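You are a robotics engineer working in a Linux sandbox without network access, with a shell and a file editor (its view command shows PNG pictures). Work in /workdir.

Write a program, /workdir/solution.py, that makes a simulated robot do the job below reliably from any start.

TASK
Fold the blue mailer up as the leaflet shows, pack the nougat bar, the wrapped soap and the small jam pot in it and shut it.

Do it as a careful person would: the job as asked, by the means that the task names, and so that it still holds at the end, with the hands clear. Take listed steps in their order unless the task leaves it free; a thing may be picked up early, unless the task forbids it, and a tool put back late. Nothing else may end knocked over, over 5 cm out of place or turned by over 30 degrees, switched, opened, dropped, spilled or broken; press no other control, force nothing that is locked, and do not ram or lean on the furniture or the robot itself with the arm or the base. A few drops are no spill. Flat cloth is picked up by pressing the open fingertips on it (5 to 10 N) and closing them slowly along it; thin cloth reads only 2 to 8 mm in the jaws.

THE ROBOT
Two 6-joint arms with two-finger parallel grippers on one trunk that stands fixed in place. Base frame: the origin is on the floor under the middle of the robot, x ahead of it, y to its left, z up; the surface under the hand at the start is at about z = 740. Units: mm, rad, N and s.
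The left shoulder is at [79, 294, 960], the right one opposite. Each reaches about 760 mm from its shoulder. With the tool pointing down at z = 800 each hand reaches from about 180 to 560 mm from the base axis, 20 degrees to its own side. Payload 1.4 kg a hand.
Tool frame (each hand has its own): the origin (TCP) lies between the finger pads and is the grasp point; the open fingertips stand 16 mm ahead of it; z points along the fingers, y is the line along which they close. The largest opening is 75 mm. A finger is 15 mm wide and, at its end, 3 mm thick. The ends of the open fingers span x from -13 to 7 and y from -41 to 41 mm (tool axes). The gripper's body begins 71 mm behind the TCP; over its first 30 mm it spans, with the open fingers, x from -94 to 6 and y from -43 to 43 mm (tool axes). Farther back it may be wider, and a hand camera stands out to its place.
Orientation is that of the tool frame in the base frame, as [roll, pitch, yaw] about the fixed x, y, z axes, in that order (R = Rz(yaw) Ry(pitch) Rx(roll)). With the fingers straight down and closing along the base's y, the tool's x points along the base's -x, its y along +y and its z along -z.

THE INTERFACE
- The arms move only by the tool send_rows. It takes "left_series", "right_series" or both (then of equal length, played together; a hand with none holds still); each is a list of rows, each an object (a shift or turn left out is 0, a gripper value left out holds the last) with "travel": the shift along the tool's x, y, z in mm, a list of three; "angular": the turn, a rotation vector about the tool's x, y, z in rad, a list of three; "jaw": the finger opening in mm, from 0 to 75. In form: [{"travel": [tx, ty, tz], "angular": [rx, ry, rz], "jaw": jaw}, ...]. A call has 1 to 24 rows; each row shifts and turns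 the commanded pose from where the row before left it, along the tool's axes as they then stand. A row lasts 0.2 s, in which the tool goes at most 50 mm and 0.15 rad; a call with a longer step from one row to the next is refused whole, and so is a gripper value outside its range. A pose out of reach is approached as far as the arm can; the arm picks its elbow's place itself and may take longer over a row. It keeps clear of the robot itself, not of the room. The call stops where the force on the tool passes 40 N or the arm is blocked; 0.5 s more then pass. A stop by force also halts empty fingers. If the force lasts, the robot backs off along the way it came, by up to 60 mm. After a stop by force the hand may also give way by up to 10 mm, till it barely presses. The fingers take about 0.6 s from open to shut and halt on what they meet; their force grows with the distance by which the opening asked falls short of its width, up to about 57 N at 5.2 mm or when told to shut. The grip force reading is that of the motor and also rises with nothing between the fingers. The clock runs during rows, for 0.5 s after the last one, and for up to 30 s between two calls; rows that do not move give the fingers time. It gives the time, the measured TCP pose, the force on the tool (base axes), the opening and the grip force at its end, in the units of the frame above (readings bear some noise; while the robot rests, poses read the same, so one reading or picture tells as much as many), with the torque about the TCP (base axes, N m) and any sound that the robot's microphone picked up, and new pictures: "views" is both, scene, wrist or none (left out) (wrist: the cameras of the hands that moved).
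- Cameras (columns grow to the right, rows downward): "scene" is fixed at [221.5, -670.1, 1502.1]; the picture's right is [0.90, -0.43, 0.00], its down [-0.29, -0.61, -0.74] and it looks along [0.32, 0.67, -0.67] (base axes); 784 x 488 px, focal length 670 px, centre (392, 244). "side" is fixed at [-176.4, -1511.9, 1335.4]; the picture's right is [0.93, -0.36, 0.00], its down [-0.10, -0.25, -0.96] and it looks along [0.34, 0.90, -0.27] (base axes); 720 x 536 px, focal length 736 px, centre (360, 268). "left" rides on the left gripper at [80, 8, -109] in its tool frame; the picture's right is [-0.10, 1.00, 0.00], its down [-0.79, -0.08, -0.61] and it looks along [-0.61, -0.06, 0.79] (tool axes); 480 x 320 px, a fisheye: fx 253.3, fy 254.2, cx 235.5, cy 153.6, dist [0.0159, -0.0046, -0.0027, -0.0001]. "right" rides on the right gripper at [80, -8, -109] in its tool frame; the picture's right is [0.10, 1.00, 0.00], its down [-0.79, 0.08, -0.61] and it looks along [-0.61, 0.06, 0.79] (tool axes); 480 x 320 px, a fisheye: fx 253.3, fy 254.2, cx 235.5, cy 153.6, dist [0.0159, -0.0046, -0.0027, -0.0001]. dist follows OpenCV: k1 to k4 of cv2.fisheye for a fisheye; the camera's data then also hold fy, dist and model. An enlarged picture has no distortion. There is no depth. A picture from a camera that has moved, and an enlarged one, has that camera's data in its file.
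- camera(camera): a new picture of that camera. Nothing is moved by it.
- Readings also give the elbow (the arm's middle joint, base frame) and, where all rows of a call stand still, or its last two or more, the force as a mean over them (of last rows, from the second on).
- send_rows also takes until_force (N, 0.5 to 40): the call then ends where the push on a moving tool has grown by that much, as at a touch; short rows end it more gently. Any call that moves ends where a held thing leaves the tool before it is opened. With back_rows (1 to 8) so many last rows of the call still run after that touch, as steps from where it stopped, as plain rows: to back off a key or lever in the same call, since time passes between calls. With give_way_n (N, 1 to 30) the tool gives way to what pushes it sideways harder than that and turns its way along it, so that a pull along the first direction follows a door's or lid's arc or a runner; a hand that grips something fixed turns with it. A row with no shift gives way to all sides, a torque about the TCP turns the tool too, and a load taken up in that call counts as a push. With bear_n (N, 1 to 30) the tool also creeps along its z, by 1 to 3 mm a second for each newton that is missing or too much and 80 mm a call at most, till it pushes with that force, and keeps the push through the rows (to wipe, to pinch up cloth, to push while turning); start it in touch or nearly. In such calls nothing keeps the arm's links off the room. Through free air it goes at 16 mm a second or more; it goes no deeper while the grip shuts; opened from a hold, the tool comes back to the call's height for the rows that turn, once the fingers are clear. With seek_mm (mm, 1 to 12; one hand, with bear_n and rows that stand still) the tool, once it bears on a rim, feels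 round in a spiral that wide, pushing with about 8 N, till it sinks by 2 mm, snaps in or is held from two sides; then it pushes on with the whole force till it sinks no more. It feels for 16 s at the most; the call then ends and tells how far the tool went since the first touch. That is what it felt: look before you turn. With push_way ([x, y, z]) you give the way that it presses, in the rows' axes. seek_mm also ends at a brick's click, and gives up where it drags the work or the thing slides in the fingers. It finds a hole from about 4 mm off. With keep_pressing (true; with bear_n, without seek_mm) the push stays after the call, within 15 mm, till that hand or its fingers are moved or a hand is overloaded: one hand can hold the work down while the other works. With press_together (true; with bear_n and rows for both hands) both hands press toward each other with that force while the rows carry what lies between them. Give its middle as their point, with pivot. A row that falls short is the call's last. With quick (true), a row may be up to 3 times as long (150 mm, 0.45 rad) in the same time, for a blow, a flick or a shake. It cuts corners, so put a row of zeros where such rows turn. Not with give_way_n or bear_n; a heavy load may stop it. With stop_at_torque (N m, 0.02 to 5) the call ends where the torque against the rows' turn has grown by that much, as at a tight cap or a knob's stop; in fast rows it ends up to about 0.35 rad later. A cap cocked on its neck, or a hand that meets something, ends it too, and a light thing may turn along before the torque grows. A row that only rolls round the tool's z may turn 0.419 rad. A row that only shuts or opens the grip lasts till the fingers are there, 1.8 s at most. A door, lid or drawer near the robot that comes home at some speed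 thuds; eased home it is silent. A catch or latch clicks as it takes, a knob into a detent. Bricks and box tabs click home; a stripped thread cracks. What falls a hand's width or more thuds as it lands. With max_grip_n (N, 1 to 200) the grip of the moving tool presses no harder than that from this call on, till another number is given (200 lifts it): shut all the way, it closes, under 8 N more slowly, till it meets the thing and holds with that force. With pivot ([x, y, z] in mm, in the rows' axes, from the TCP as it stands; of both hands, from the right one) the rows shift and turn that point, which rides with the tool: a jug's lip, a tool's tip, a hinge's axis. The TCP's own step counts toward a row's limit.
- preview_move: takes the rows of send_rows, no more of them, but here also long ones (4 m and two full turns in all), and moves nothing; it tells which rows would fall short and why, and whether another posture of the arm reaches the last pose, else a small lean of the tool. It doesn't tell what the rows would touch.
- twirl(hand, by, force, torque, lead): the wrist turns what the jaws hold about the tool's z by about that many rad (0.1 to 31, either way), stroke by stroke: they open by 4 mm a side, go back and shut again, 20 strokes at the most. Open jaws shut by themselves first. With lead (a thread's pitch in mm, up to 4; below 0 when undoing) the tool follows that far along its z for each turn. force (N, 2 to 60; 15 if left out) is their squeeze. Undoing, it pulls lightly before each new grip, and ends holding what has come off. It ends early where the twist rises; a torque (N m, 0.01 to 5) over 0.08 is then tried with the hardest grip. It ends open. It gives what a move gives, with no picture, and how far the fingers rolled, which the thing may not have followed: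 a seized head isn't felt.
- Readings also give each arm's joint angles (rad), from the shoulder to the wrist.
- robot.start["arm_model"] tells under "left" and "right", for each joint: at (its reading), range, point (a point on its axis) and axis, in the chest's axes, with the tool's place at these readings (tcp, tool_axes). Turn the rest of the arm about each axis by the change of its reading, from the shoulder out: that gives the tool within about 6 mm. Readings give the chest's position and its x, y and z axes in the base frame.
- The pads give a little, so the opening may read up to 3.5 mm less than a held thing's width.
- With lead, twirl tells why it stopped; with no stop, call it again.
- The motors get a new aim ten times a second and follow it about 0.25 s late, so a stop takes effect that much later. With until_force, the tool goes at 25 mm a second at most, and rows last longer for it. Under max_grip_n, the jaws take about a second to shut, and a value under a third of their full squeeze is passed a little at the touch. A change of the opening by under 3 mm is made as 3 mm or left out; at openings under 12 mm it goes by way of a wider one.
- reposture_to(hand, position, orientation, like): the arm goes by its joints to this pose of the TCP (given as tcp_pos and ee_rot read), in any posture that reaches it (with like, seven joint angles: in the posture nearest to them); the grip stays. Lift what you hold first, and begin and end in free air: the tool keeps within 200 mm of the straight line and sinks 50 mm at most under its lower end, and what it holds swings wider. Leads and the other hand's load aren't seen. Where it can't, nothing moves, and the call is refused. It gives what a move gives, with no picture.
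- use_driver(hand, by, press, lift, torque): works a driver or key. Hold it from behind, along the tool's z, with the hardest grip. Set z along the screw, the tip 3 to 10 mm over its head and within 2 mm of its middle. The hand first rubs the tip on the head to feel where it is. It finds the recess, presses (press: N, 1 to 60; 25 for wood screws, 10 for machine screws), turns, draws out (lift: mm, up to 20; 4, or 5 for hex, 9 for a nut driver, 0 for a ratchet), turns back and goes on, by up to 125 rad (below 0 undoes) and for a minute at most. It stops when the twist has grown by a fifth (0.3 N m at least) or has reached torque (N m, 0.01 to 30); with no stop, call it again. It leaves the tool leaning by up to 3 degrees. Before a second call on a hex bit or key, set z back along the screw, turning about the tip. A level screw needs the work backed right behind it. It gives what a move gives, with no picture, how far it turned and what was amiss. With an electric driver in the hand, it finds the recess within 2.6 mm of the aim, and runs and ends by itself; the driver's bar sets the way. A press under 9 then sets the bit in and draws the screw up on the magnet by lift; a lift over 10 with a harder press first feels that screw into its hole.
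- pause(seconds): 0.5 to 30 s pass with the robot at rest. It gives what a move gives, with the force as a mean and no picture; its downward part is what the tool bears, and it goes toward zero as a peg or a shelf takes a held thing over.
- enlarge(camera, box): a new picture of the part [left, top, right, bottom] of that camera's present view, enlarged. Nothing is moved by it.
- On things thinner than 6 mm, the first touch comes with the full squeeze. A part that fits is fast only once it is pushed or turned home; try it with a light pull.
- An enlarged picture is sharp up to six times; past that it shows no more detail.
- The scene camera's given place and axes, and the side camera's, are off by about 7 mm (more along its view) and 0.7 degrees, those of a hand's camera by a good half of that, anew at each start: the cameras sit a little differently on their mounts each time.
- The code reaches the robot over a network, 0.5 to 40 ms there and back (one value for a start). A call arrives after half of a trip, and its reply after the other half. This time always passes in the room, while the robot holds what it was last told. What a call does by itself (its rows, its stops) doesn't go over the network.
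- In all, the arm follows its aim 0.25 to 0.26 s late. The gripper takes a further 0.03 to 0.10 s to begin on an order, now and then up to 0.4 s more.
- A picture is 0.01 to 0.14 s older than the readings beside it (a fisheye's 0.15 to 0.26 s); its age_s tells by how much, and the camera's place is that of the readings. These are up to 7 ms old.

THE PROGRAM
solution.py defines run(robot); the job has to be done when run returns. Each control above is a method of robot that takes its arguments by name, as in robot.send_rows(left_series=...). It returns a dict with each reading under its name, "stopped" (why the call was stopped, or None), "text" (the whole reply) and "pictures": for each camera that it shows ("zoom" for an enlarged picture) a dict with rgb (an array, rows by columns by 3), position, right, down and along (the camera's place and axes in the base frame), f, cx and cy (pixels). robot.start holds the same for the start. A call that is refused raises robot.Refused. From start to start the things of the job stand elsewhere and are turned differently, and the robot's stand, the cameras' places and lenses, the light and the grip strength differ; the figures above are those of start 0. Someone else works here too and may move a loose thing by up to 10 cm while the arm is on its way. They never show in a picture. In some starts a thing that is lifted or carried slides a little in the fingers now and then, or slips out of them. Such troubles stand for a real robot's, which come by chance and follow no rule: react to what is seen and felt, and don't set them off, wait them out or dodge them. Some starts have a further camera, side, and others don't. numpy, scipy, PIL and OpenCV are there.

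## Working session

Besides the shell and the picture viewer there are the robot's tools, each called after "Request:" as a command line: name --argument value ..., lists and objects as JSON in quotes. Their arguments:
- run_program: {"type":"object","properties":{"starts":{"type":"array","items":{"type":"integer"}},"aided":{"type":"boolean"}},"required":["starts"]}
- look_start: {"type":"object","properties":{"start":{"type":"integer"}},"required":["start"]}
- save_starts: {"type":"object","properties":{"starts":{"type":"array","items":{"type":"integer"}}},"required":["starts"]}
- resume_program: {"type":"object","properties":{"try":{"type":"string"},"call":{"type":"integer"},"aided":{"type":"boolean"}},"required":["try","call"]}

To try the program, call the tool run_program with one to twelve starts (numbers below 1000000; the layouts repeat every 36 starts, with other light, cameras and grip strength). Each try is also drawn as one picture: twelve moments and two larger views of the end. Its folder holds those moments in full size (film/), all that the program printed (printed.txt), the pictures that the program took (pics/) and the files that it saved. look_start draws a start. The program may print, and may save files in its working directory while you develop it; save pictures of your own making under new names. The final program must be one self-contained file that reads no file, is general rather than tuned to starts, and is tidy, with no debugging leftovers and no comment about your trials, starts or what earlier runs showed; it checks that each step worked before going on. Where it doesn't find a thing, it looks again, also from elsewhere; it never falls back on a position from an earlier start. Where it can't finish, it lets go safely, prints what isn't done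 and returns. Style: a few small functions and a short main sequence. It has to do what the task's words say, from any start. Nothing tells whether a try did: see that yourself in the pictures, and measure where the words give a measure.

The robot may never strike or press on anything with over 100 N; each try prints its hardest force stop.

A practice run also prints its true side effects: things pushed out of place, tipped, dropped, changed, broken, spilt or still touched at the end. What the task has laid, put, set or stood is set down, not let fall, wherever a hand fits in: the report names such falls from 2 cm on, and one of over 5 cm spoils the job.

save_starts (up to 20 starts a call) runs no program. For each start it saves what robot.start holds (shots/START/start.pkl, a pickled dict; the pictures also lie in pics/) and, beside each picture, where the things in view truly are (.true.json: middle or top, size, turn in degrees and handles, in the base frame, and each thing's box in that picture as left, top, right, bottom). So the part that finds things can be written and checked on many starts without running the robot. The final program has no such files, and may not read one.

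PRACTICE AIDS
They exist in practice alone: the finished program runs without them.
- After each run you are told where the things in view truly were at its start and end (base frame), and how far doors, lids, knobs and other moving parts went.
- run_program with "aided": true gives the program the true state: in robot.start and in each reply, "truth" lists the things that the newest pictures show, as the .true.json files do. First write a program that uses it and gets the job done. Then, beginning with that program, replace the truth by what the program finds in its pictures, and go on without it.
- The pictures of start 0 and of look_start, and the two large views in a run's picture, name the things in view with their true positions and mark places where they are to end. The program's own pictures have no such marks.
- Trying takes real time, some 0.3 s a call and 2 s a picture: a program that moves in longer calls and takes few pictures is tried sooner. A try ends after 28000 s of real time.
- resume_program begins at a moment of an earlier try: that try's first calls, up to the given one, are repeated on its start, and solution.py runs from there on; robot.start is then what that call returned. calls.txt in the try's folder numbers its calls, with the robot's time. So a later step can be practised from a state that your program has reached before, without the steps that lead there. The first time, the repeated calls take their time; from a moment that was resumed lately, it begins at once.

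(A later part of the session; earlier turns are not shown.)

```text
truly, parts that move: blue mailer front wall turns from 90 (shut) to 0 (open) degrees: 0 at the start, 0 to 138.2 on the way, 89.1 at the end; blue mailer right front ear turns from 90 (shut) to 0 (open) degrees: -0 at the start, -2.6 to 172 on the way, 89.5 at the end; blue mailer left inner wall turns from 90 (shut) to 0 (open) degrees: 0 at the start, 0 to 123.8 on the way, 99.1 at the end; blue mailer right outer wall turns from 90 (shut) to 0 (open) degrees: -0 at the start, -1.1 to 90.4 on the way, 89.6 at the end; blue mailer left front ear turns from 90 (shut) to 0 (open) degrees: -0 at the start, -2.6 to 166 on the way, 89.5 at the end; blue mailer left wall top turns from 90 (shut) to 0 (open) degrees: 0 at the start, -0.3 to 80.8 on the way, 80.1 at the end; blue mailer right wall top turns from 90 (shut) to 0 (open) degrees: 0 at the start, 0 to 99.2 on the way, 80.6 at the end; blue mailer left outer wall turns from 90 (shut) to 0 (open) degrees: -0 at the start, -3.6 to 90.5 on the way, 89.6 at the end
The mailer is folded, packed and shut.

start 339: the program ran to its end; ended at 511 s after 324 calls; force stops 0; side effects: none; picture: runs/101_start339/film.png
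truly, at the start (base frame, mm): blue mailer middle [395.0, -182.0, 741.0], turned -105.0 degrees; nougat bar middle [430.0, 151.0, 748.0], turned -146.0 degrees; blue mailer inside top [399.0, -183.0, 743.0], turned -105.0 degrees; wrapped soap middle [596.0, 156.0, 750.0], turned 19.0 degrees; small jam pot middle [519.0, 116.0, 755.0], turned -74.0 degrees; blue mailer front wall middle [312.0, -159.0, 741.0], turned to 0.0 degrees (shut 90.0, open 0.0); blue mailer left front ear middle [343.0, -48.0, 741.0], turned to -0.0 degrees (shut 90.0, open 0.0); blue mailer left outer wall middle [428.0, -62.0, 741.0], turned to -0.0 degrees (shut 90.0, open 0.0); blue mailer left wall top middle [437.0, -29.0, 741.0], turned to 0.0 degrees (shut 90.0, open 0.0); blue mailer right front ear middle [282.0, -270.0, 741.0], turned to -0.0 degrees (shut 90.0, open 0.0); blue mailer left inner wall middle [445.0, 3.0, 741.0], turned to 0.0 degrees (shut 90.0, open 0.0); blue mailer back wall middle [479.0, -204.0, 741.0], turned to -0.0 degrees (shut 90.0, open 0.0); blue mailer left back ear middle [508.0, -93.0, 741.0], turned to 0.0 degrees (shut 90.0, open 0.0); blue mailer right outer wall middle [363.0, -301.0, 741.0], turned to -0.0 degrees (shut 90.0, open 0.0); blue mailer right wall top middle [354.0, -334.0, 741.0], turned to 0.0 degrees (shut 90.0, open 0.0); blue mailer right back ear middle [448.0, -315.0, 741.0], turned to 0.0 degrees (shut 90.0, open 0.0)
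truly, at the end (base frame, mm): blue mailer middle [388.0, -95.0, 741.0], turned -90.0 degrees; nougat bar middle [390.0, -95.0, 751.0], turned 178.0 degrees; blue mailer inside top [392.0, -95.0, 743.0], turned -90.0 degrees; wrapped soap middle [391.0, -53.0, 753.0], turned -1.0 degrees; small jam pot middle [381.0, -138.0, 758.0], turned -54.0 degrees; blue mailer right wall top middle [389.0, -185.0, 803.0], turned to 81.1 degrees (shut 90.0, open 0.0); blue mailer right front ear middle [357.0, -185.0, 771.0], turned to 89.5 degrees (shut 90.0, open 0.0); blue mailer right outer wall middle [389.0, -188.0, 772.0], turned to 89.6 degrees (shut 90.0, open 0.0); blue mailer right inner wall middle [389.0, -181.0, 774.0], turned to 98.2 degrees (shut 90.0, open 0.0); blue mailer right lid wing middle [389.0, -176.0, 778.0], turned to 92.8 degrees (shut 90.0, open 0.0); blue mailer right back ear middle [420.0, -185.0, 770.0], turned to 89.5 degrees (shut 90.0, open 0.0); blue mailer lid middle [388.0, -95.0, 800.0], turned to 91.2 degrees (shut 90.0, open 0.0); blue mailer front wall middle [331.0, -95.0, 772.0], turned to 89.1 degrees (shut 90.0, open 0.0); blue mailer tuck flap middle [334.0, -95.0, 771.0], turned to 88.4 degrees (shut 90.0, open 0.0); blue mailer back wall middle [444.0, -95.0, 772.0], turned to 91.2 degrees (shut 90.0, open 0.0); blue mailer left wall top middle [387.0, -5.0, 803.0], turned to 79.6 degrees (shut 90.0, open 0.0)
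truly, parts that move: blue mailer front wall turns from 90 (shut) to 0 (open) degrees: 0 at the start, 0 to 138 on the way, 89.1 at the end; blue mailer left front ear turns from 90 (shut) to 0 (open) degrees: -0 at the start, -2.5 to 165.5 on the way, 89.5 at the end; blue mailer left outer wall turns from 90 (shut) to 0 (open) degrees: -0 at the start, -3.8 to 90.5 on the way, 89.6 at the end; blue mailer left wall top turns from 90 (shut) to 0 (open) degrees: 0 at the start, -0.8 to 81 on the way, 79.6 at the end; blue mailer right front ear turns from 90 (shut) to 0 (open) degrees: -0 at the start, -2.6 to 172 on the way, 89.5 at the end; blue mailer left inner wall turns from 90 (shut) to 0 (open) degrees: 0 at the start, -0.3 to 123.8 on the way, 99.6 at the end; blue mailer back wall turns from 90 (shut) to 0 (open) degrees: -0 at the start, -0.5 to 92.4 on the way, 91.2 at the end; blue mailer left back ear turns from 90 (shut) to 0 (open) degrees: 0 at the start, -1.3 to 171.9 on the way, 89.5 at the end
The mailer is folded, packed and shut.

start 340: the program ran to its end; ended at 508 s after 316 calls; force stops 0; side effects: none; picture: runs/101_start340/film.png
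truly, at the start (base frame, mm): blue mailer middle [425.0, -99.0, 741.0], turned -119.0 degrees; nougat bar middle [448.0, 190.0, 748.0], turned 6.0 degrees; blue mailer inside top [428.0, -101.0, 743.0], turned -119.0 degrees; wrapped soap middle [566.0, 181.0, 750.0], turned -170.0 degrees; small jam pot middle [300.0, 142.0, 755.0], turned -18.0 degrees; blue mailer front wall middle [349.0, -57.0, 741.0], turned to 0.0 degrees (shut 90.0, open 0.0); blue mailer right front ear middle [294.0, -158.0, 741.0], turned to -0.0 degrees (shut 90.0, open 0.0); blue mailer left front ear middle [406.0, 43.0, 741.0], turned to -0.0 degrees (shut 90.0, open 0.0); blue mailer right outer wall middle [364.0, -208.0, 741.0], turned to -0.0 degrees (shut 90.0, open 0.0); blue mailer right wall top middle [348.0, -237.0, 741.0], turned to 0.0 degrees (shut 90.0, open 0.0); blue mailer left outer wall middle [485.0, 9.0, 741.0], turned to -0.0 degrees (shut 90.0, open 0.0); blue mailer back wall middle [501.0, -141.0, 741.0], turned to -0.0 degrees (shut 90.0, open 0.0); blue mailer right inner wall middle [332.0, -266.0, 741.0], turned to 0.0 degrees (shut 90.0, open 0.0); blue mailer right back ear middle [444.0, -241.0, 741.0], turned to 0.0 degrees (shut 90.0, open 0.0); blue mailer left wall top middle [501.0, 39.0, 741.0], turned to 0.0 degrees (shut 90.0, open 0.0); blue mailer left back ear middle [555.0, -40.0, 741.0], turned to 0.0 degrees (shut 90.0, open 0.0)
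truly, at the end (base frame, mm): blue mailer middle [400.0, -87.0, 741.0], turned -91.0 degrees; nougat bar middle [403.0, -90.0, 751.0], turned -2.0 degrees; blue mailer inside top [404.0, -87.0, 743.0], turned -91.0 degrees; wrapped soap middle [407.0, -46.0, 753.0], turned 179.0 degrees; small jam pot middle [394.0, -139.0, 758.0], turned 44.0 degrees; blue mailer right wall top middle [398.0, -177.0, 803.0], turned to 84.9 degrees (shut 90.0, open 0.0); blue mailer right front ear middle [366.0, -177.0, 771.0], turned to 89.5 degrees (shut 90.0, open 0.0); blue mailer right outer wall middle [398.0, -181.0, 772.0], turned to 89.6 degrees (shut 90.0, open 0.0); blue mailer right inner wall middle [398.0, -173.0, 773.0], turned to 94.4 degrees (shut 90.0, open 0.0); blue mailer right lid wing middle [399.0, -168.0, 778.0], turned to 92.8 degrees (shut 90.0, open 0.0); blue mailer right back ear middle [429.0, -178.0, 770.0], turned to 89.5 degrees (shut 90.0, open 0.0); blue mailer lid middle [400.0, -87.0, 800.0], turned to 91.2 degrees (shut 90.0, open 0.0); blue mailer front wall middle [343.0, -86.0, 772.0], turned to 89.1 degrees (shut 90.0, open 0.0); blue mailer tuck flap middle [346.0, -86.0, 771.0], turned to 88.4 degrees (shut 90.0, open 0.0); blue mailer back wall middle [455.0, -88.0, 772.0], turned to 91.3 degrees (shut 90.0, open 0.0); blue mailer left wall top middle [401.0, 3.0, 803.0], turned to 79.5 degrees (shut 90.0, open 0.0)
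truly, parts that move: blue mailer front wall turns from 90 (shut) to 0 (open) degrees: 0 at the start, 0 to 138.6 on the way, 89.1 at the end; blue mailer right front ear turns from 90 (shut) to 0 (open) degrees: -0 at the start, -3 to 172 on the way, 89.5 at the end; blue mailer left front ear turns from 90 (shut) to 0 (open) degrees: -0 at the start, -3 to 164.8 on the way, 89.5 at the end; blue mailer right outer wall turns from 90 (shut) to 0 (open) degrees: -0 at the start, -1.4 to 90.4 on the way, 89.6 at the end; blue mailer right wall top turns from 90 (shut) to 0 (open) degrees: 0 at the start, 0 to 99.3 on the way, 84.9 at the end; blue mailer left outer wall turns from 90 (shut) to 0 (open) degrees: -0 at the start, -4.1 to 90.5 on the way, 89.6 at the end; blue mailer back wall turns from 90 (shut) to 0 (open) degrees: -0 at the start, -0.6 to 137.7 on the way, 91.3 at the end; blue mailer right inner wall turns from 90 (shut) to 0 (open) degrees: 0 at the start, 0 to 109.3 on the way, 94.4 at the end
The mailer is folded, packed and shut.

start 341: the program ran to its end; ended at 545 s after 337 calls; force stops 0; side effects: none; picture: runs/101_start341/film.png
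truly, at the start (base frame, mm): blue mailer middle [449.0, -270.0, 741.0], turned -117.0 degrees; nougat bar middle [525.0, 37.0, 748.0], turned 130.0 degrees; blue mailer inside top [452.0, -271.0, 743.0], turned -117.0 degrees; wrapped soap middle [680.0, -16.0, 750.0], turned 54.0 degrees; small jam pot middle [420.0, 53.0, 755.0], turned 148.0 degrees; blue mailer front wall middle [371.0, -230.0, 741.0], turned to 0.0 degrees (shut 90.0, open 0.0); blue mailer right front ear middle [320.0, -333.0, 741.0], turned to -0.0 degrees (shut 90.0, open 0.0); blue mailer right outer wall middle [392.0, -380.0, 741.0], turned to -0.0 degrees (shut 90.0, open 0.0); blue mailer left front ear middle [425.0, -128.0, 741.0], turned to -0.0 degrees (shut 90.0, open 0.0); blue mailer right wall top middle [377.0, -410.0, 741.0], turned to 0.0 degrees (shut 90.0, open 0.0); blue mailer right inner wall middle [361.0, -440.0, 741.0], turned to 0.0 degrees (shut 90.0, open 0.0); blue mailer left outer wall middle [505.0, -159.0, 741.0], turned to -0.0 degrees (shut 90.0, open 0.0); blue mailer back wall middle [526.0, -309.0, 741.0], turned to -0.0 degrees (shut 90.0, open 0.0); blue mailer right back ear middle [472.0, -411.0, 741.0], turned to 0.0 degrees (shut 90.0, open 0.0); blue mailer left wall top middle [521.0, -129.0, 741.0], turned to 0.0 degrees (shut 90.0, open 0.0); blue mailer left inner wall middle [536.0, -99.0, 741.0], turned to 0.0 degrees (shut 90.0, open 0.0)
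truly, at the end (base frame, mm): blue mailer middle [399.0, -86.0, 741.0], turned -91.0 degrees; nougat bar middle [402.0, -86.0, 751.0], turned 179.0 degrees; blue mailer inside top [403.0, -86.0, 743.0], turned -91.0 degrees; wrapped soap middle [403.0, -44.0, 753.0], turned 0.0 degrees; small jam pot middle [390.0, -132.0, 758.0], turned -174.0 degrees; blue mailer right wall top middle [397.0, -176.0, 803.0], turned to 81.0 degrees (shut 90.0, open 0.0); blue mailer right front ear middle [366.0, -176.0, 771.0], turned to 89.5 degrees (shut 90.0, open 0.0); blue mailer right outer wall middle [397.0, -180.0, 772.0], turned to 89.6 degrees (shut 90.0, open 0.0); blue mailer right inner wall middle [397.0, -173.0, 774.0], turned to 98.2 degrees (shut 90.0, open 0.0); blue mailer right lid wing middle [398.0, -167.0, 778.0], turned to 92.4 degrees (shut 90.0, open 0.0); blue mailer right back ear middle [428.0, -177.0, 770.0], turned to 89.5 degrees (shut 90.0, open 0.0); blue mailer lid middle [399.0, -86.0, 800.0], turned to 91.2 degrees (shut 90.0, open 0.0); blue mailer front wall middle [342.0, -86.0, 772.0], turned to 89.1 degrees (shut 90.0, open 0.0); blue mailer tuck flap middle [345.0, -86.0, 771.0], turned to 88.4 degrees (shut 90.0, open 0.0); blue mailer back wall middle [454.0, -87.0, 772.0], turned to 91.2 degrees (shut 90.0, open 0.0); blue mailer left wall top middle [400.0, 4.0, 803.0], turned to 78.6 degrees (shut 90.0, open 0.0)
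truly, parts that move: blue mailer front wall turns from 90 (shut) to 0 (open) degrees: 0 at the start, 0 to 138.8 on the way, 89.1 at the end; blue mailer right front ear turns from 90 (shut) to 0 (open) degrees: -0 at the start, -3.6 to 172 on the way, 89.5 at the end; blue mailer right outer wall turns from 90 (shut) to 0 (open) degrees: -0 at the start, -1.1 to 90.4 on the way, 89.6 at the end; blue mailer left front ear turns from 90 (shut) to 0 (open) degrees: -0 at the start, -3.5 to 166.3 on the way, 89.5 at the end; blue mailer right wall top turns from 90 (shut) to 0 (open) degrees: 0 at the start, 0 to 99.1 on the way, 81 at the end; blue mailer right inner wall turns from 90 (shut) to 0 (open) degrees: 0 at the start, 0 to 109.4 on the way, 98.2 at the end; blue mailer left outer wall turns from 90 (shut) to 0 (open) degrees: -0 at the start, -6.4 to 90.5 on the way, 89.7 at the end; blue mailer back wall turns from 90 (shut) to 0 (open) degrees: -0 at the start, -3.6 to 92.4 on the way, 91.2 at the end
The mailer is folded, packed and shut.

start 342: the program ran to its end; ended at 506 s after 311 calls; force stops 0; side effects: none; picture: runs/101_start342/film.png
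truly, at the start (base frame, mm): blue mailer middle [336.0, -187.0, 741.0], turned -70.0 degrees; nougat bar middle [547.0, 151.0, 748.0], turned 19.0 degrees; blue mailer inside top [340.0, -186.0, 743.0], turned -70.0 degrees; wrapped soap middle [360.0, 107.0, 750.0], turned 169.0 degrees; small jam pot middle [275.0, 160.0, 755.0], turned -59.0 degrees; blue mailer left inner wall middle [270.0, -8.0, 741.0], turned to 0.0 degrees (shut 90.0, open 0.0); blue mailer left wall top middle [282.0, -39.0, 741.0], turned to 0.0 degrees (shut 90.0, open 0.0); blue mailer left outer wall middle [293.0, -71.0, 741.0], turned to -0.0 degrees (shut 90.0, open 0.0); blue mailer left back ear middle [377.0, -50.0, 741.0], turned to 0.0 degrees (shut 90.0, open 0.0); blue mailer left front ear middle [216.0, -109.0, 741.0], turned to -0.0 degrees (shut 90.0, open 0.0); blue mailer front wall middle [255.0, -217.0, 741.0], turned to 0.0 degrees (shut 90.0, open 0.0); blue mailer back wall middle [418.0, -157.0, 741.0], turned to -0.0 degrees (shut 90.0, open 0.0); blue mailer left lid wing middle [463.0, -29.0, 741.0], turned to 0.0 degrees (shut 90.0, open 0.0); blue mailer lid middle [498.0, -128.0, 741.0], turned to -0.0 degrees (shut 90.0, open 0.0); blue mailer right outer wall middle [379.0, -303.0, 741.0], turned to -0.0 degrees (shut 90.0, open 0.0); blue mailer right front ear middle [295.0, -324.0, 741.0], turned to -0.0 degrees (shut 90.0, open 0.0)
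truly, at the end (base frame, mm): blue mailer middle [402.0, -89.0, 741.0], turned -89.0 degrees; nougat bar middle [401.0, -87.0, 751.0], turned 0.0 degrees; blue mailer inside top [406.0, -89.0, 743.0], turned -89.0 degrees; wrapped soap middle [404.0, -42.0, 753.0], turned 178.0 degrees; small jam pot middle [391.0, -136.0, 758.0], turned 4.0 degrees; blue mailer right wall top middle [403.0, -179.0, 803.0], turned to 82.2 degrees (shut 90.0, open 0.0); blue mailer right front ear middle [371.0, -179.0, 771.0], turned to 89.5 degrees (shut 90.0, open 0.0); blue mailer right outer wall middle [403.0, -182.0, 772.0], turned to 89.6 degrees (shut 90.0, open 0.0); blue mailer right inner wall middle [403.0, -175.0, 773.0], turned to 97.1 degrees (shut 90.0, open 0.0); blue mailer right lid wing middle [403.0, -169.0, 778.0], turned to 93.9 degrees (shut 90.0, open 0.0); blue mailer right back ear middle [434.0, -179.0, 770.0], turned to 89.5 degrees (shut 90.0, open 0.0); blue mailer lid middle [402.0, -89.0, 800.0], turned to 91.2 degrees (shut 90.0, open 0.0); blue mailer front wall middle [345.0, -90.0, 772.0], turned to 89.1 degrees (shut 90.0, open 0.0); blue mailer tuck flap middle [348.0, -90.0, 771.0], turned to 88.4 degrees (shut 90.0, open 0.0); blue mailer back wall middle [457.0, -88.0, 772.0], turned to 91.2 degrees (shut 90.0, open 0.0); blue mailer left wall top middle [400.0, 1.0, 803.0], turned to 80.3 degrees (shut 90.0, open 0.0)
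truly, parts that move: blue mailer left inner wall turns from 90 (shut) to 0 (open) degrees: 0 at the start, 0 to 124.4 on the way, 98.9 at the end; blue mailer left wall top turns from 90 (shut) to 0 (open) degrees: 0 at the start, 0 to 80.5 on the way, 80.3 at the end; blue mailer left outer wall turns from 90 (shut) to 0 (open) degrees: -0 at the start, -2.7 to 90.5 on the way, 89.6 at the end; blue mailer left back ear turns from 90 (shut) to 0 (open) degrees: 0 at the start, -2 to 172 on the way, 89.5 at the end; blue mailer left front ear turns from 90 (shut) to 0 (open) degrees: -0 at the start, -2.7 to 167.9 on the way, 89.5 at the end; blue mailer front wall turns from 90 (shut) to 0 (open) degrees: 0 at the start, 0 to 138.2 on the way, 89.1 at the end; blue mailer back wall turns from 90 (shut) to 0 (open) degrees: -0 at the start, -0.1 to 92.4 on the way, 91.2 at the end; blue mailer left lid wing turns from 90 (shut) to 0 (open) degrees: 0 at the start, 0 to 172 on the way, 103.3 at the end
The mailer is folded, packed and shut.

start 343: the program ran to its end; ended at 531 s after 330 calls; force stops 0; side effects: none; picture: runs/101_start343/film.png
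truly, at the start (base frame, mm): blue mailer middle [381.0, -303.0, 741.0], turned -71.0 degrees; nougat bar middle [452.0, -13.0, 748.0], turned -91.0 degrees; blue mailer inside top [385.0, -301.0, 743.0], turned -71.0 degrees; wrapped soap middle [354.0, 19.0, 750.0], turned -147.0 degrees; small jam pot middle [553.0, 20.0, 755.0], turned 0.0 degrees; blue mailer left front ear middle [262.0, -222.0, 741.0], turned to -0.0 degrees (shut 90.0, open 0.0); blue mailer left outer wall middle [340.0, -186.0, 741.0], turned to -0.0 degrees (shut 90.0, open 0.0); blue mailer front wall middle [299.0, -331.0, 741.0], turned to 0.0 degrees (shut 90.0, open 0.0); blue mailer left wall top middle [329.0, -154.0, 741.0], turned to 0.0 degrees (shut 90.0, open 0.0); blue mailer left inner wall middle [318.0, -122.0, 741.0], turned to 0.0 degrees (shut 90.0, open 0.0); blue mailer left back ear middle [424.0, -166.0, 741.0], turned to 0.0 degrees (shut 90.0, open 0.0); blue mailer back wall middle [463.0, -274.0, 741.0], turned to -0.0 degrees (shut 90.0, open 0.0); blue mailer right front ear middle [338.0, -439.0, 741.0], turned to -0.0 degrees (shut 90.0, open 0.0); blue mailer right outer wall middle [422.0, -420.0, 741.0], turned to -0.0 degrees (shut 90.0, open 0.0); blue mailer left lid wing middle [510.0, -147.0, 741.0], turned to 0.0 degrees (shut 90.0, open 0.0); blue mailer lid middle [544.0, -246.0, 741.0], turned to -0.0 degrees (shut 90.0, open 0.0)
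truly, at the end (base frame, mm): blue mailer middle [397.0, -84.0, 741.0], turned -89.0 degrees; nougat bar middle [399.0, -84.0, 751.0], turned 0.0 degrees; blue mailer inside top [401.0, -84.0, 743.0], turned -89.0 degrees; wrapped soap middle [400.0, -39.0, 753.0], turned 179.0 degrees; small jam pot middle [392.0, -128.0, 758.0], turned 30.0 degrees; blue mailer right wall top middle [398.0, -174.0, 803.0], turned to 80.8 degrees (shut 90.0, open 0.0); blue mailer right front ear middle [366.0, -175.0, 771.0], turned to 89.5 degrees (shut 90.0, open 0.0); blue mailer right outer wall middle [398.0, -178.0, 772.0], turned to 89.6 degrees (shut 90.0, open 0.0); blue mailer right inner wall middle [398.0, -171.0, 774.0], turned to 98.5 degrees (shut 90.0, open 0.0); blue mailer right lid wing middle [398.0, -165.0, 778.0], turned to 92.2 degrees (shut 90.0, open 0.0); blue mailer right back ear middle [429.0, -174.0, 770.0], turned to 89.5 degrees (shut 90.0, open 0.0); blue mailer lid middle [397.0, -84.0, 800.0], turned to 91.2 degrees (shut 90.0, open 0.0); blue mailer front wall middle [340.0, -85.0, 772.0], turned to 89.1 degrees (shut 90.0, open 0.0); blue mailer tuck flap middle [343.0, -85.0, 771.0], turned to 88.4 degrees (shut 90.0, open 0.0); blue mailer back wall middle [453.0, -84.0, 772.0], turned to 91.2 degrees (shut 90.0, open 0.0); blue mailer left wall top middle [396.0, 6.0, 803.0], turned to 79.6 degrees (shut 90.0, open 0.0)
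truly, parts that move: blue mailer left front ear turns from 90 (shut) to 0 (open) degrees: -0 at the start, -2.6 to 165.1 on the way, 89.5 at the end; blue mailer left outer wall turns from 90 (shut) to 0 (open) degrees: -0 at the start, -4 to 90.5 on the way, 89.6 at the end; blue mailer front wall turns from 90 (shut) to 0 (open) degrees: 0 at the start, 0 to 138.1 on the way, 89.1 at the end; blue mailer left wall top turns from 90 (shut) to 0 (open) degrees: 0 at the start, -0.9 to 80 on the way, 79.6 at the end; blue mailer left inner wall turns from 90 (shut) to 0 (open) degrees: 0 at the start, -0.4 to 124.9 on the way, 99.6 at the end; blue mailer left back ear turns from 90 (shut) to 0 (open) degrees: 0 at the start, -1.2 to 169.2 on the way, 89.5 at the end; blue mailer back wall turns from 90 (shut) to 0 (open) degrees: -0 at the start, -0.7 to 92.4 on the way, 91.2 at the end; blue mailer right front ear turns from 90 (shut) to 0 (open) degrees: -0 at the start, -2.7 to 172 on the way, 89.5 at the end
The mailer is folded, packed and shut.

start 344: the program ran to its end; ended at 523 s after 330 calls; force stops 0; side effects: none; picture: runs/101_start344/film.png
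truly, at the start (base frame, mm): blue mailer middle [453.0, -168.0, 741.0], turned -74.0 degrees; nougat bar middle [361.0, 110.0, 748.0], turned 152.0 degrees; blue mailer inside top [457.0, -167.0, 743.0], turned -74.0 degrees; wrapped soap middle [556.0, 84.0, 750.0], turned -143.0 degrees; small jam pot middle [401.0, 185.0, 755.0], turned -101.0 degrees; blue mailer left inner wall middle [401.0, 16.0, 741.0], turned to 0.0 degrees (shut 90.0, open 0.0); blue mailer left front ear middle [339.0, -81.0, 741.0], turned to -0.0 degrees (shut 90.0, open 0.0); blue mailer left wall top middle [410.0, -16.0, 741.0], turned to 0.0 degrees (shut 90.0, open 0.0); blue mailer front wall middle [369.0, -192.0, 741.0], turned to 0.0 degrees (shut 90.0, open 0.0); blue mailer left outer wall middle [419.0, -49.0, 741.0], turned to -0.0 degrees (shut 90.0, open 0.0); blue mailer left back ear middle [504.0, -35.0, 741.0], turned to 0.0 degrees (shut 90.0, open 0.0); blue mailer right front ear middle [401.0, -302.0, 741.0], turned to -0.0 degrees (shut 90.0, open 0.0); blue mailer back wall middle [537.0, -145.0, 741.0], turned to -0.0 degrees (shut 90.0, open 0.0); blue mailer right outer wall middle [486.0, -288.0, 741.0], turned to -0.0 degrees (shut 90.0, open 0.0); blue mailer left lid wing middle [591.0, -21.0, 741.0], turned to 0.0 degrees (shut 90.0, open 0.0); blue mailer right wall top middle [495.0, -320.0, 741.0], turned to 0.0 degrees (shut 90.0, open 0.0)
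truly, at the end (base frame, mm): blue mailer middle [400.0, -86.0, 741.0], turned -90.0 degrees; nougat bar middle [402.0, -85.0, 751.0], turned 179.0 degrees; blue mailer inside top [404.0, -86.0, 743.0], turned -90.0 degrees; wrapped soap middle [398.0, -43.0, 753.0], turned 179.0 degrees; small jam pot middle [396.0, -127.0, 758.0], turned -83.0 degrees; blue mailer right wall top middle [400.0, -176.0, 803.0], turned to 81.4 degrees (shut 90.0, open 0.0); blue mailer right front ear middle [368.0, -176.0, 771.0], turned to 89.5 degrees (shut 90.0, open 0.0); blue mailer right outer wall middle [400.0, -179.0, 772.0], turned to 89.6 degrees (shut 90.0, open 0.0); blue mailer right inner wall middle [400.0, -172.0, 774.0], turned to 97.8 degrees (shut 90.0, open 0.0); blue mailer right lid wing middle [401.0, -167.0, 778.0], turned to 91.7 degrees (shut 90.0, open 0.0); blue mailer right back ear middle [431.0, -176.0, 770.0], turned to 89.5 degrees (shut 90.0, open 0.0); blue mailer front wall middle [343.0, -86.0, 772.0], turned to 89.1 degrees (shut 90.0, open 0.0); blue mailer lid middle [400.0, -86.0, 800.0], turned to 91.2 degrees (shut 90.0, open 0.0); blue mailer tuck flap middle [346.0, -86.0, 771.0], turned to 88.4 degrees (shut 90.0, open 0.0); blue mailer back wall middle [456.0, -86.0, 772.0], turned to 91.3 degrees (shut 90.0, open 0.0); blue mailer left wall top middle [400.0, 4.0, 803.0], turned to 79.1 degrees (shut 90.0, open 0.0)
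truly, parts that move: blue mailer left inner wall turns from 90 (shut) to 0 (open) degrees: 0 at the start, 0 to 124.4 on the way, 100.1 at the end; blue mailer left front ear turns from 90 (shut) to 0 (open) degrees: -0 at the start, -3.1 to 164.7 on the way, 89.5 at the end; blue mailer left wall top turns from 90 (shut) to 0 (open) degrees: 0 at the start, -0.1 to 80.3 on the way, 79.1 at the end; blue mailer front wall turns from 90 (shut) to 0 (open) degrees: 0 at the start, 0 to 138.7 on the way, 89.1 at the end; blue mailer left outer wall turns from 90 (shut) to 0 (open) degrees: -0 at the start, -2.7 to 90.5 on the way, 89.6 at the end; blue mailer left back ear turns from 90 (shut) to 0 (open) degrees: 0 at the start, -2 to 172 on the way, 89.5 at the end; blue mailer right front ear turns from 90 (shut) to 0 (open) degrees: -0 at the start, -3.1 to 172 on the way, 89.5 at the end; blue mailer back wall turns from 90 (shut) to 0 (open) degrees: -0 at the start, -2.4 to 91.3 on the way, 91.3 at the end
The mailer is folded, packed and shut.

start 345: the program ran to its end; ended at 572 s after 365 calls; force stops 1, the hardest at 40 N; side effects: none; picture: runs/101_start345/film.png
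truly, at the start (base frame, mm): blue mailer middle [482.0, -168.0, 741.0], turned -59.0 degrees; nougat bar middle [624.0, 104.0, 748.0], turned 9.0 degrees; blue mailer inside top [485.0, -166.0, 743.0], turned -59.0 degrees; wrapped soap middle [482.0, 64.0, 750.0], turned -88.0 degrees; small jam pot middle [396.0, 137.0, 755.0], turned -25.0 degrees; blue mailer left front ear middle [349.0, -114.0, 741.0], turned to -0.0 degrees (shut 90.0, open 0.0); blue mailer left inner wall middle [382.0, -5.0, 741.0], turned to 0.0 degrees (shut 90.0, open 0.0); blue mailer front wall middle [408.0, -213.0, 741.0], turned to 0.0 degrees (shut 90.0, open 0.0); blue mailer left wall top middle [400.0, -33.0, 741.0], turned to 0.0 degrees (shut 90.0, open 0.0); blue mailer left outer wall middle [417.0, -62.0, 741.0], turned to -0.0 degrees (shut 90.0, open 0.0); blue mailer left back ear middle [495.0, -25.0, 741.0], turned to 0.0 degrees (shut 90.0, open 0.0); blue mailer right front ear middle [469.0, -311.0, 741.0], turned to -0.0 degrees (shut 90.0, open 0.0); blue mailer back wall middle [556.0, -122.0, 741.0], turned to -0.0 degrees (shut 90.0, open 0.0); blue mailer left lid wing middle [575.0, 12.0, 741.0], turned to 0.0 degrees (shut 90.0, open 0.0); blue mailer right outer wall middle [547.0, -274.0, 741.0], turned to -0.0 degrees (shut 90.0, open 0.0); blue mailer right wall top middle [564.0, -303.0, 741.0], turned to 0.0 degrees (shut 90.0, open 0.0)
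truly, at the end (base frame, mm): blue mailer middle [410.0, -84.0, 741.0], turned -90.0 degrees; nougat bar middle [413.0, -86.0, 751.0], turned -1.0 degrees; blue mailer inside top [414.0, -84.0, 743.0], turned -90.0 degrees; wrapped soap middle [416.0, -40.0, 753.0], turned -3.0 degrees; small jam pot middle [405.0, -136.0, 758.0], turned 6.0 degrees; blue mailer right wall top middle [409.0, -175.0, 803.0], turned to 81.3 degrees (shut 90.0, open 0.0); blue mailer right front ear middle [377.0, -174.0, 771.0], turned to 89.5 degrees (shut 90.0, open 0.0); blue mailer right outer wall middle [409.0, -178.0, 772.0], turned to 89.6 degrees (shut 90.0, open 0.0); blue mailer right inner wall middle [409.0, -171.0, 774.0], turned to 98.0 degrees (shut 90.0, open 0.0); blue mailer right lid wing middle [409.0, -165.0, 778.0], turned to 94.4 degrees (shut 90.0, open 0.0); blue mailer right back ear middle [440.0, -175.0, 770.0], turned to 89.5 degrees (shut 90.0, open 0.0); blue mailer lid middle [410.0, -84.0, 800.0], turned to 91.2 degrees (shut 90.0, open 0.0); blue mailer front wall middle [353.0, -84.0, 772.0], turned to 89.1 degrees (shut 90.0, open 0.0); blue mailer tuck flap middle [356.0, -84.0, 771.0], turned to 88.4 degrees (shut 90.0, open 0.0); blue mailer back wall middle [465.0, -85.0, 772.0], turned to 91.3 degrees (shut 90.0, open 0.0); blue mailer left wall top middle [410.0, 6.0, 803.0], turned to 79.8 degrees (shut 90.0, open 0.0)
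truly, parts that move: blue mailer left front ear turns from 90 (shut) to 0 (open) degrees: -0 at the start, -3.6 to 166.5 on the way, 89.5 at the end; blue mailer left inner wall turns from 90 (shut) to 0 (open) degrees: 0 at the start, 0 to 124.4 on the way, 99.4 at the end; blue mailer front wall turns from 90 (shut) to 0 (open) degrees: 0 at the start, 0 to 138.8 on the way, 89.1 at the end; blue mailer left wall top turns from 90 (shut) to 0 (open) degrees: 0 at the start, -0.3 to 80 on the way, 79.8 at the end; blue mailer left outer wall turns from 90 (shut) to 0 (open) degrees: -0 at the start, -3.4 to 90.5 on the way, 89.6 at the end; blue mailer left back ear turns from 90 (shut) to 0 (open) degrees: 0 at the start, -1.8 to 171.9 on the way, 89.5 at the end; blue mailer right front ear turns from 90 (shut) to 0 (open) degrees: -0 at the start, -3.7 to 172 on the way, 89.5 at the end; blue mailer back wall turns from 90 (shut) to 0 (open) degrees: -0 at the start, -1.9 to 92.3 on the way, 91.3 at the end
The mailer is folded, packed and shut.

start 346: the program ran to its end; ended at 495 s after 313 calls; force stops 0; side effects: none; picture: runs/101_start346/film.png
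truly, at the start (base frame, mm): blue mailer middle [390.0, -164.0, 741.0], turned -57.0 degrees; nougat bar middle [546.0, 125.0, 748.0], turned 122.0 degrees; blue mailer inside top [393.0, -162.0, 743.0], turned -57.0 degrees; wrapped soap middle [418.0, 125.0, 750.0], turned 22.0 degrees; small jam pot middle [300.0, 171.0, 755.0], turned -115.0 degrees; blue mailer front wall middle [317.0, -211.0, 741.0], turned to 0.0 degrees (shut 90.0, open 0.0); blue mailer left front ear middle [256.0, -113.0, 741.0], turned to -0.0 degrees (shut 90.0, open 0.0); blue mailer left outer wall middle [323.0, -60.0, 741.0], turned to -0.0 degrees (shut 90.0, open 0.0); blue mailer back wall middle [463.0, -117.0, 741.0], turned to -0.0 degrees (shut 90.0, open 0.0); blue mailer right front ear middle [379.0, -307.0, 741.0], turned to -0.0 degrees (shut 90.0, open 0.0); blue mailer right outer wall middle [457.0, -269.0, 741.0], turned to -0.0 degrees (shut 90.0, open 0.0); blue mailer left wall top middle [305.0, -31.0, 741.0], turned to 0.0 degrees (shut 90.0, open 0.0); blue mailer left back ear middle [400.0, -21.0, 741.0], turned to 0.0 degrees (shut 90.0, open 0.0); blue mailer right wall top middle [475.0, -297.0, 741.0], turned to 0.0 degrees (shut 90.0, open 0.0); blue mailer right back ear middle [524.0, -215.0, 741.0], turned to 0.0 degrees (shut 90.0, open 0.0); blue mailer left inner wall middle [287.0, -3.0, 741.0], turned to 0.0 degrees (shut 90.0, open 0.0)
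truly, at the end (base frame, mm): blue mailer middle [396.0, -91.0, 741.0], turned -89.0 degrees; nougat bar middle [397.0, -92.0, 751.0], turned -179.0 degrees; blue mailer inside top [400.0, -91.0, 743.0], turned -89.0 degrees; wrapped soap middle [399.0, -48.0, 753.0], turned -3.0 degrees; small jam pot middle [388.0, -143.0, 758.0], turned -58.0 degrees; blue mailer right wall top middle [397.0, -181.0, 803.0], turned to 82.2 degrees (shut 90.0, open 0.0); blue mailer right front ear middle [365.0, -182.0, 771.0], turned to 89.5 degrees (shut 90.0, open 0.0); blue mailer right outer wall middle [397.0, -185.0, 772.0], turned to 89.6 degrees (shut 90.0, open 0.0); blue mailer right inner wall middle [397.0, -178.0, 773.0], turned to 97.1 degrees (shut 90.0, open 0.0); blue mailer right lid wing middle [398.0, -172.0, 778.0], turned to 92.2 degrees (shut 90.0, open 0.0); blue mailer right back ear middle [428.0, -181.0, 770.0], turned to 89.5 degrees (shut 90.0, open 0.0); blue mailer lid middle [396.0, -91.0, 800.0], turned to 91.2 degrees (shut 90.0, open 0.0); blue mailer front wall middle [339.0, -92.0, 772.0], turned to 89.1 degrees (shut 90.0, open 0.0); blue mailer tuck flap middle [342.0, -92.0, 771.0], turned to 88.4 degrees (shut 90.0, open 0.0); blue mailer back wall middle [452.0, -90.0, 772.0], turned to 91.2 degrees (shut 90.0, open 0.0); blue mailer left wall top middle [395.0, -1.0, 803.0], turned to 79.9 degrees (shut 90.0, open 0.0)
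truly, parts that move: blue mailer front wall turns from 90 (shut) to 0 (open) degrees: 0 at the start, 0 to 138.5 on the way, 89.1 at the end; blue mailer left front ear turns from 90 (shut) to 0 (open) degrees: -0 at the start, -3 to 168 on the way, 89.5 at the end; blue mailer left outer wall turns from 90 (shut) to 0 (open) degrees: -0 at the start, -5.2 to 90.5 on the way, 89.6 at the end; blue mailer back wall turns from 90 (shut) to 0 (open) degrees: -0 at the start, -0 to 92.4 on the way, 91.2 at the end; blue mailer right front ear turns from 90 (shut) to 0 (open) degrees: -0 at the start, -3 to 171.8 on the way, 89.5 at the end; blue mailer right outer wall turns from 90 (shut) to 0 (open) degrees: -0 at the start, -1.3 to 90.4 on the way, 89.6 at the end; blue mailer left wall top turns from 90 (shut) to 0 (open) degrees: 0 at the start, -1.1 to 80.3 on the way, 79.9 at the end; blue mailer left back ear turns from 90 (shut) to 0 (open) degrees: 0 at the start, -0.6 to 172 on the way, 89.5 at the end
The mailer is folded, packed and shut.

start 347: the program ran to its end; ended at 619 s after 391 calls; force stops 0; side effects: none; picture: runs/101_start347/film.png
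truly, at the start (base frame, mm): blue mailer middle [476.0, -27.0, 741.0], turned -123.0 degrees; nougat bar middle [618.0, 273.0, 748.0], turned -73.0 degrees; blue mailer inside top [479.0, -30.0, 743.0], turned -123.0 degrees; wrapped soap middle [621.0, 179.0, 750.0], turned 69.0 degrees; small jam pot middle [426.0, 239.0, 755.0], turned 30.0 degrees; blue mailer right front ear middle [342.0, -78.0, 741.0], turned to -0.0 degrees (shut 90.0, open 0.0); blue mailer front wall middle [403.0, 19.0, 741.0], turned to 0.0 degrees (shut 90.0, open 0.0); blue mailer right outer wall middle [409.0, -132.0, 741.0], turned to -0.0 degrees (shut 90.0, open 0.0); blue mailer right wall top middle [391.0, -160.0, 741.0], turned to 0.0 degrees (shut 90.0, open 0.0); blue mailer left front ear middle [465.0, 116.0, 741.0], turned to -0.0 degrees (shut 90.0, open 0.0); blue mailer right inner wall middle [373.0, -189.0, 741.0], turned to 0.0 degrees (shut 90.0, open 0.0); blue mailer right back ear middle [486.0, -170.0, 741.0], turned to 0.0 degrees (shut 90.0, open 0.0); blue mailer left outer wall middle [542.0, 77.0, 741.0], turned to 0.0 degrees (shut 90.0, open 0.0); blue mailer left wall top middle [561.0, 106.0, 741.0], turned to 0.0 degrees (shut 90.0, open 0.0); blue mailer left inner wall middle [579.0, 134.0, 741.0], turned to 0.0 degrees (shut 90.0, open 0.0); blue mailer back wall middle [549.0, -74.0, 741.0], turned to -0.0 degrees (shut 90.0, open 0.0)
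truly, at the end (base frame, mm): blue mailer middle [411.0, -87.0, 741.0], turned -89.0 degrees; nougat bar middle [410.0, -88.0, 751.0], turned 0.0 degrees; blue mailer inside top [415.0, -87.0, 743.0], turned -89.0 degrees; wrapped soap middle [415.0, -45.0, 753.0], turned 0.0 degrees; small jam pot middle [410.0, -137.0, 758.0], turned 40.0 degrees; blue mailer right wall top middle [413.0, -177.0, 803.0], turned to 81.4 degrees (shut 90.0, open 0.0); blue mailer right front ear middle [381.0, -177.0, 771.0], turned to 89.5 degrees (shut 90.0, open 0.0); blue mailer right outer wall middle [413.0, -180.0, 772.0], turned to 89.6 degrees (shut 90.0, open 0.0); blue mailer right inner wall middle [412.0, -173.0, 774.0], turned to 97.9 degrees (shut 90.0, open 0.0); blue mailer right lid wing middle [413.0, -167.0, 778.0], turned to 93.3 degrees (shut 90.0, open 0.0); blue mailer right back ear middle [443.0, -176.0, 770.0], turned to 89.5 degrees (shut 90.0, open 0.0); blue mailer lid middle [412.0, -87.0, 800.0], turned to 91.2 degrees (shut 90.0, open 0.0); blue mailer front wall middle [354.0, -87.0, 772.0], turned to 89.1 degrees (shut 90.0, open 0.0); blue mailer tuck flap middle [357.0, -87.0, 771.0], turned to 88.4 degrees (shut 90.0, open 0.0); blue mailer back wall middle [467.0, -86.0, 772.0], turned to 91.3 degrees (shut 90.0, open 0.0); blue mailer left wall top middle [410.0, 4.0, 803.0], turned to 82.3 degrees (shut 90.0, open 0.0)
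truly, parts that move: blue mailer right front ear turns from 90 (shut) to 0 (open) degrees: -0 at the start, -3.4 to 172 on the way, 89.5 at the end; blue mailer front wall turns from 90 (shut) to 0 (open) degrees: 0 at the start, 0 to 139 on the way, 89.1 at the end; blue mailer right outer wall turns from 90 (shut) to 0 (open) degrees: -0 at the start, -1.6 to 90.4 on the way, 89.6 at the end; blue mailer right wall top turns from 90 (shut) to 0 (open) degrees: 0 at the start, -0.1 to 99.3 on the way, 81.4 at the end; blue mailer left front ear turns from 90 (shut) to 0 (open) degrees: -0 at the start, -3.3 to 167.1 on the way, 89.5 at the end; blue mailer right inner wall turns from 90 (shut) to 0 (open) degrees: 0 at the start, 0 to 107.7 on the way, 97.9 at the end; blue mailer right back ear turns from 90 (shut) to 0 (open) degrees: 0 at the start, -1.3 to 172 on the way, 89.5 at the end; blue mailer left outer wall turns from 90 (shut) to 0 (open) degrees: 0 at the start, -6 to 90.5 on the way, 89.6 at the end
The mailer is folded, packed and shut.
```

```bash
cd /workdir; cmp solution.py old/final100.py && echo same
```

```text
same
```

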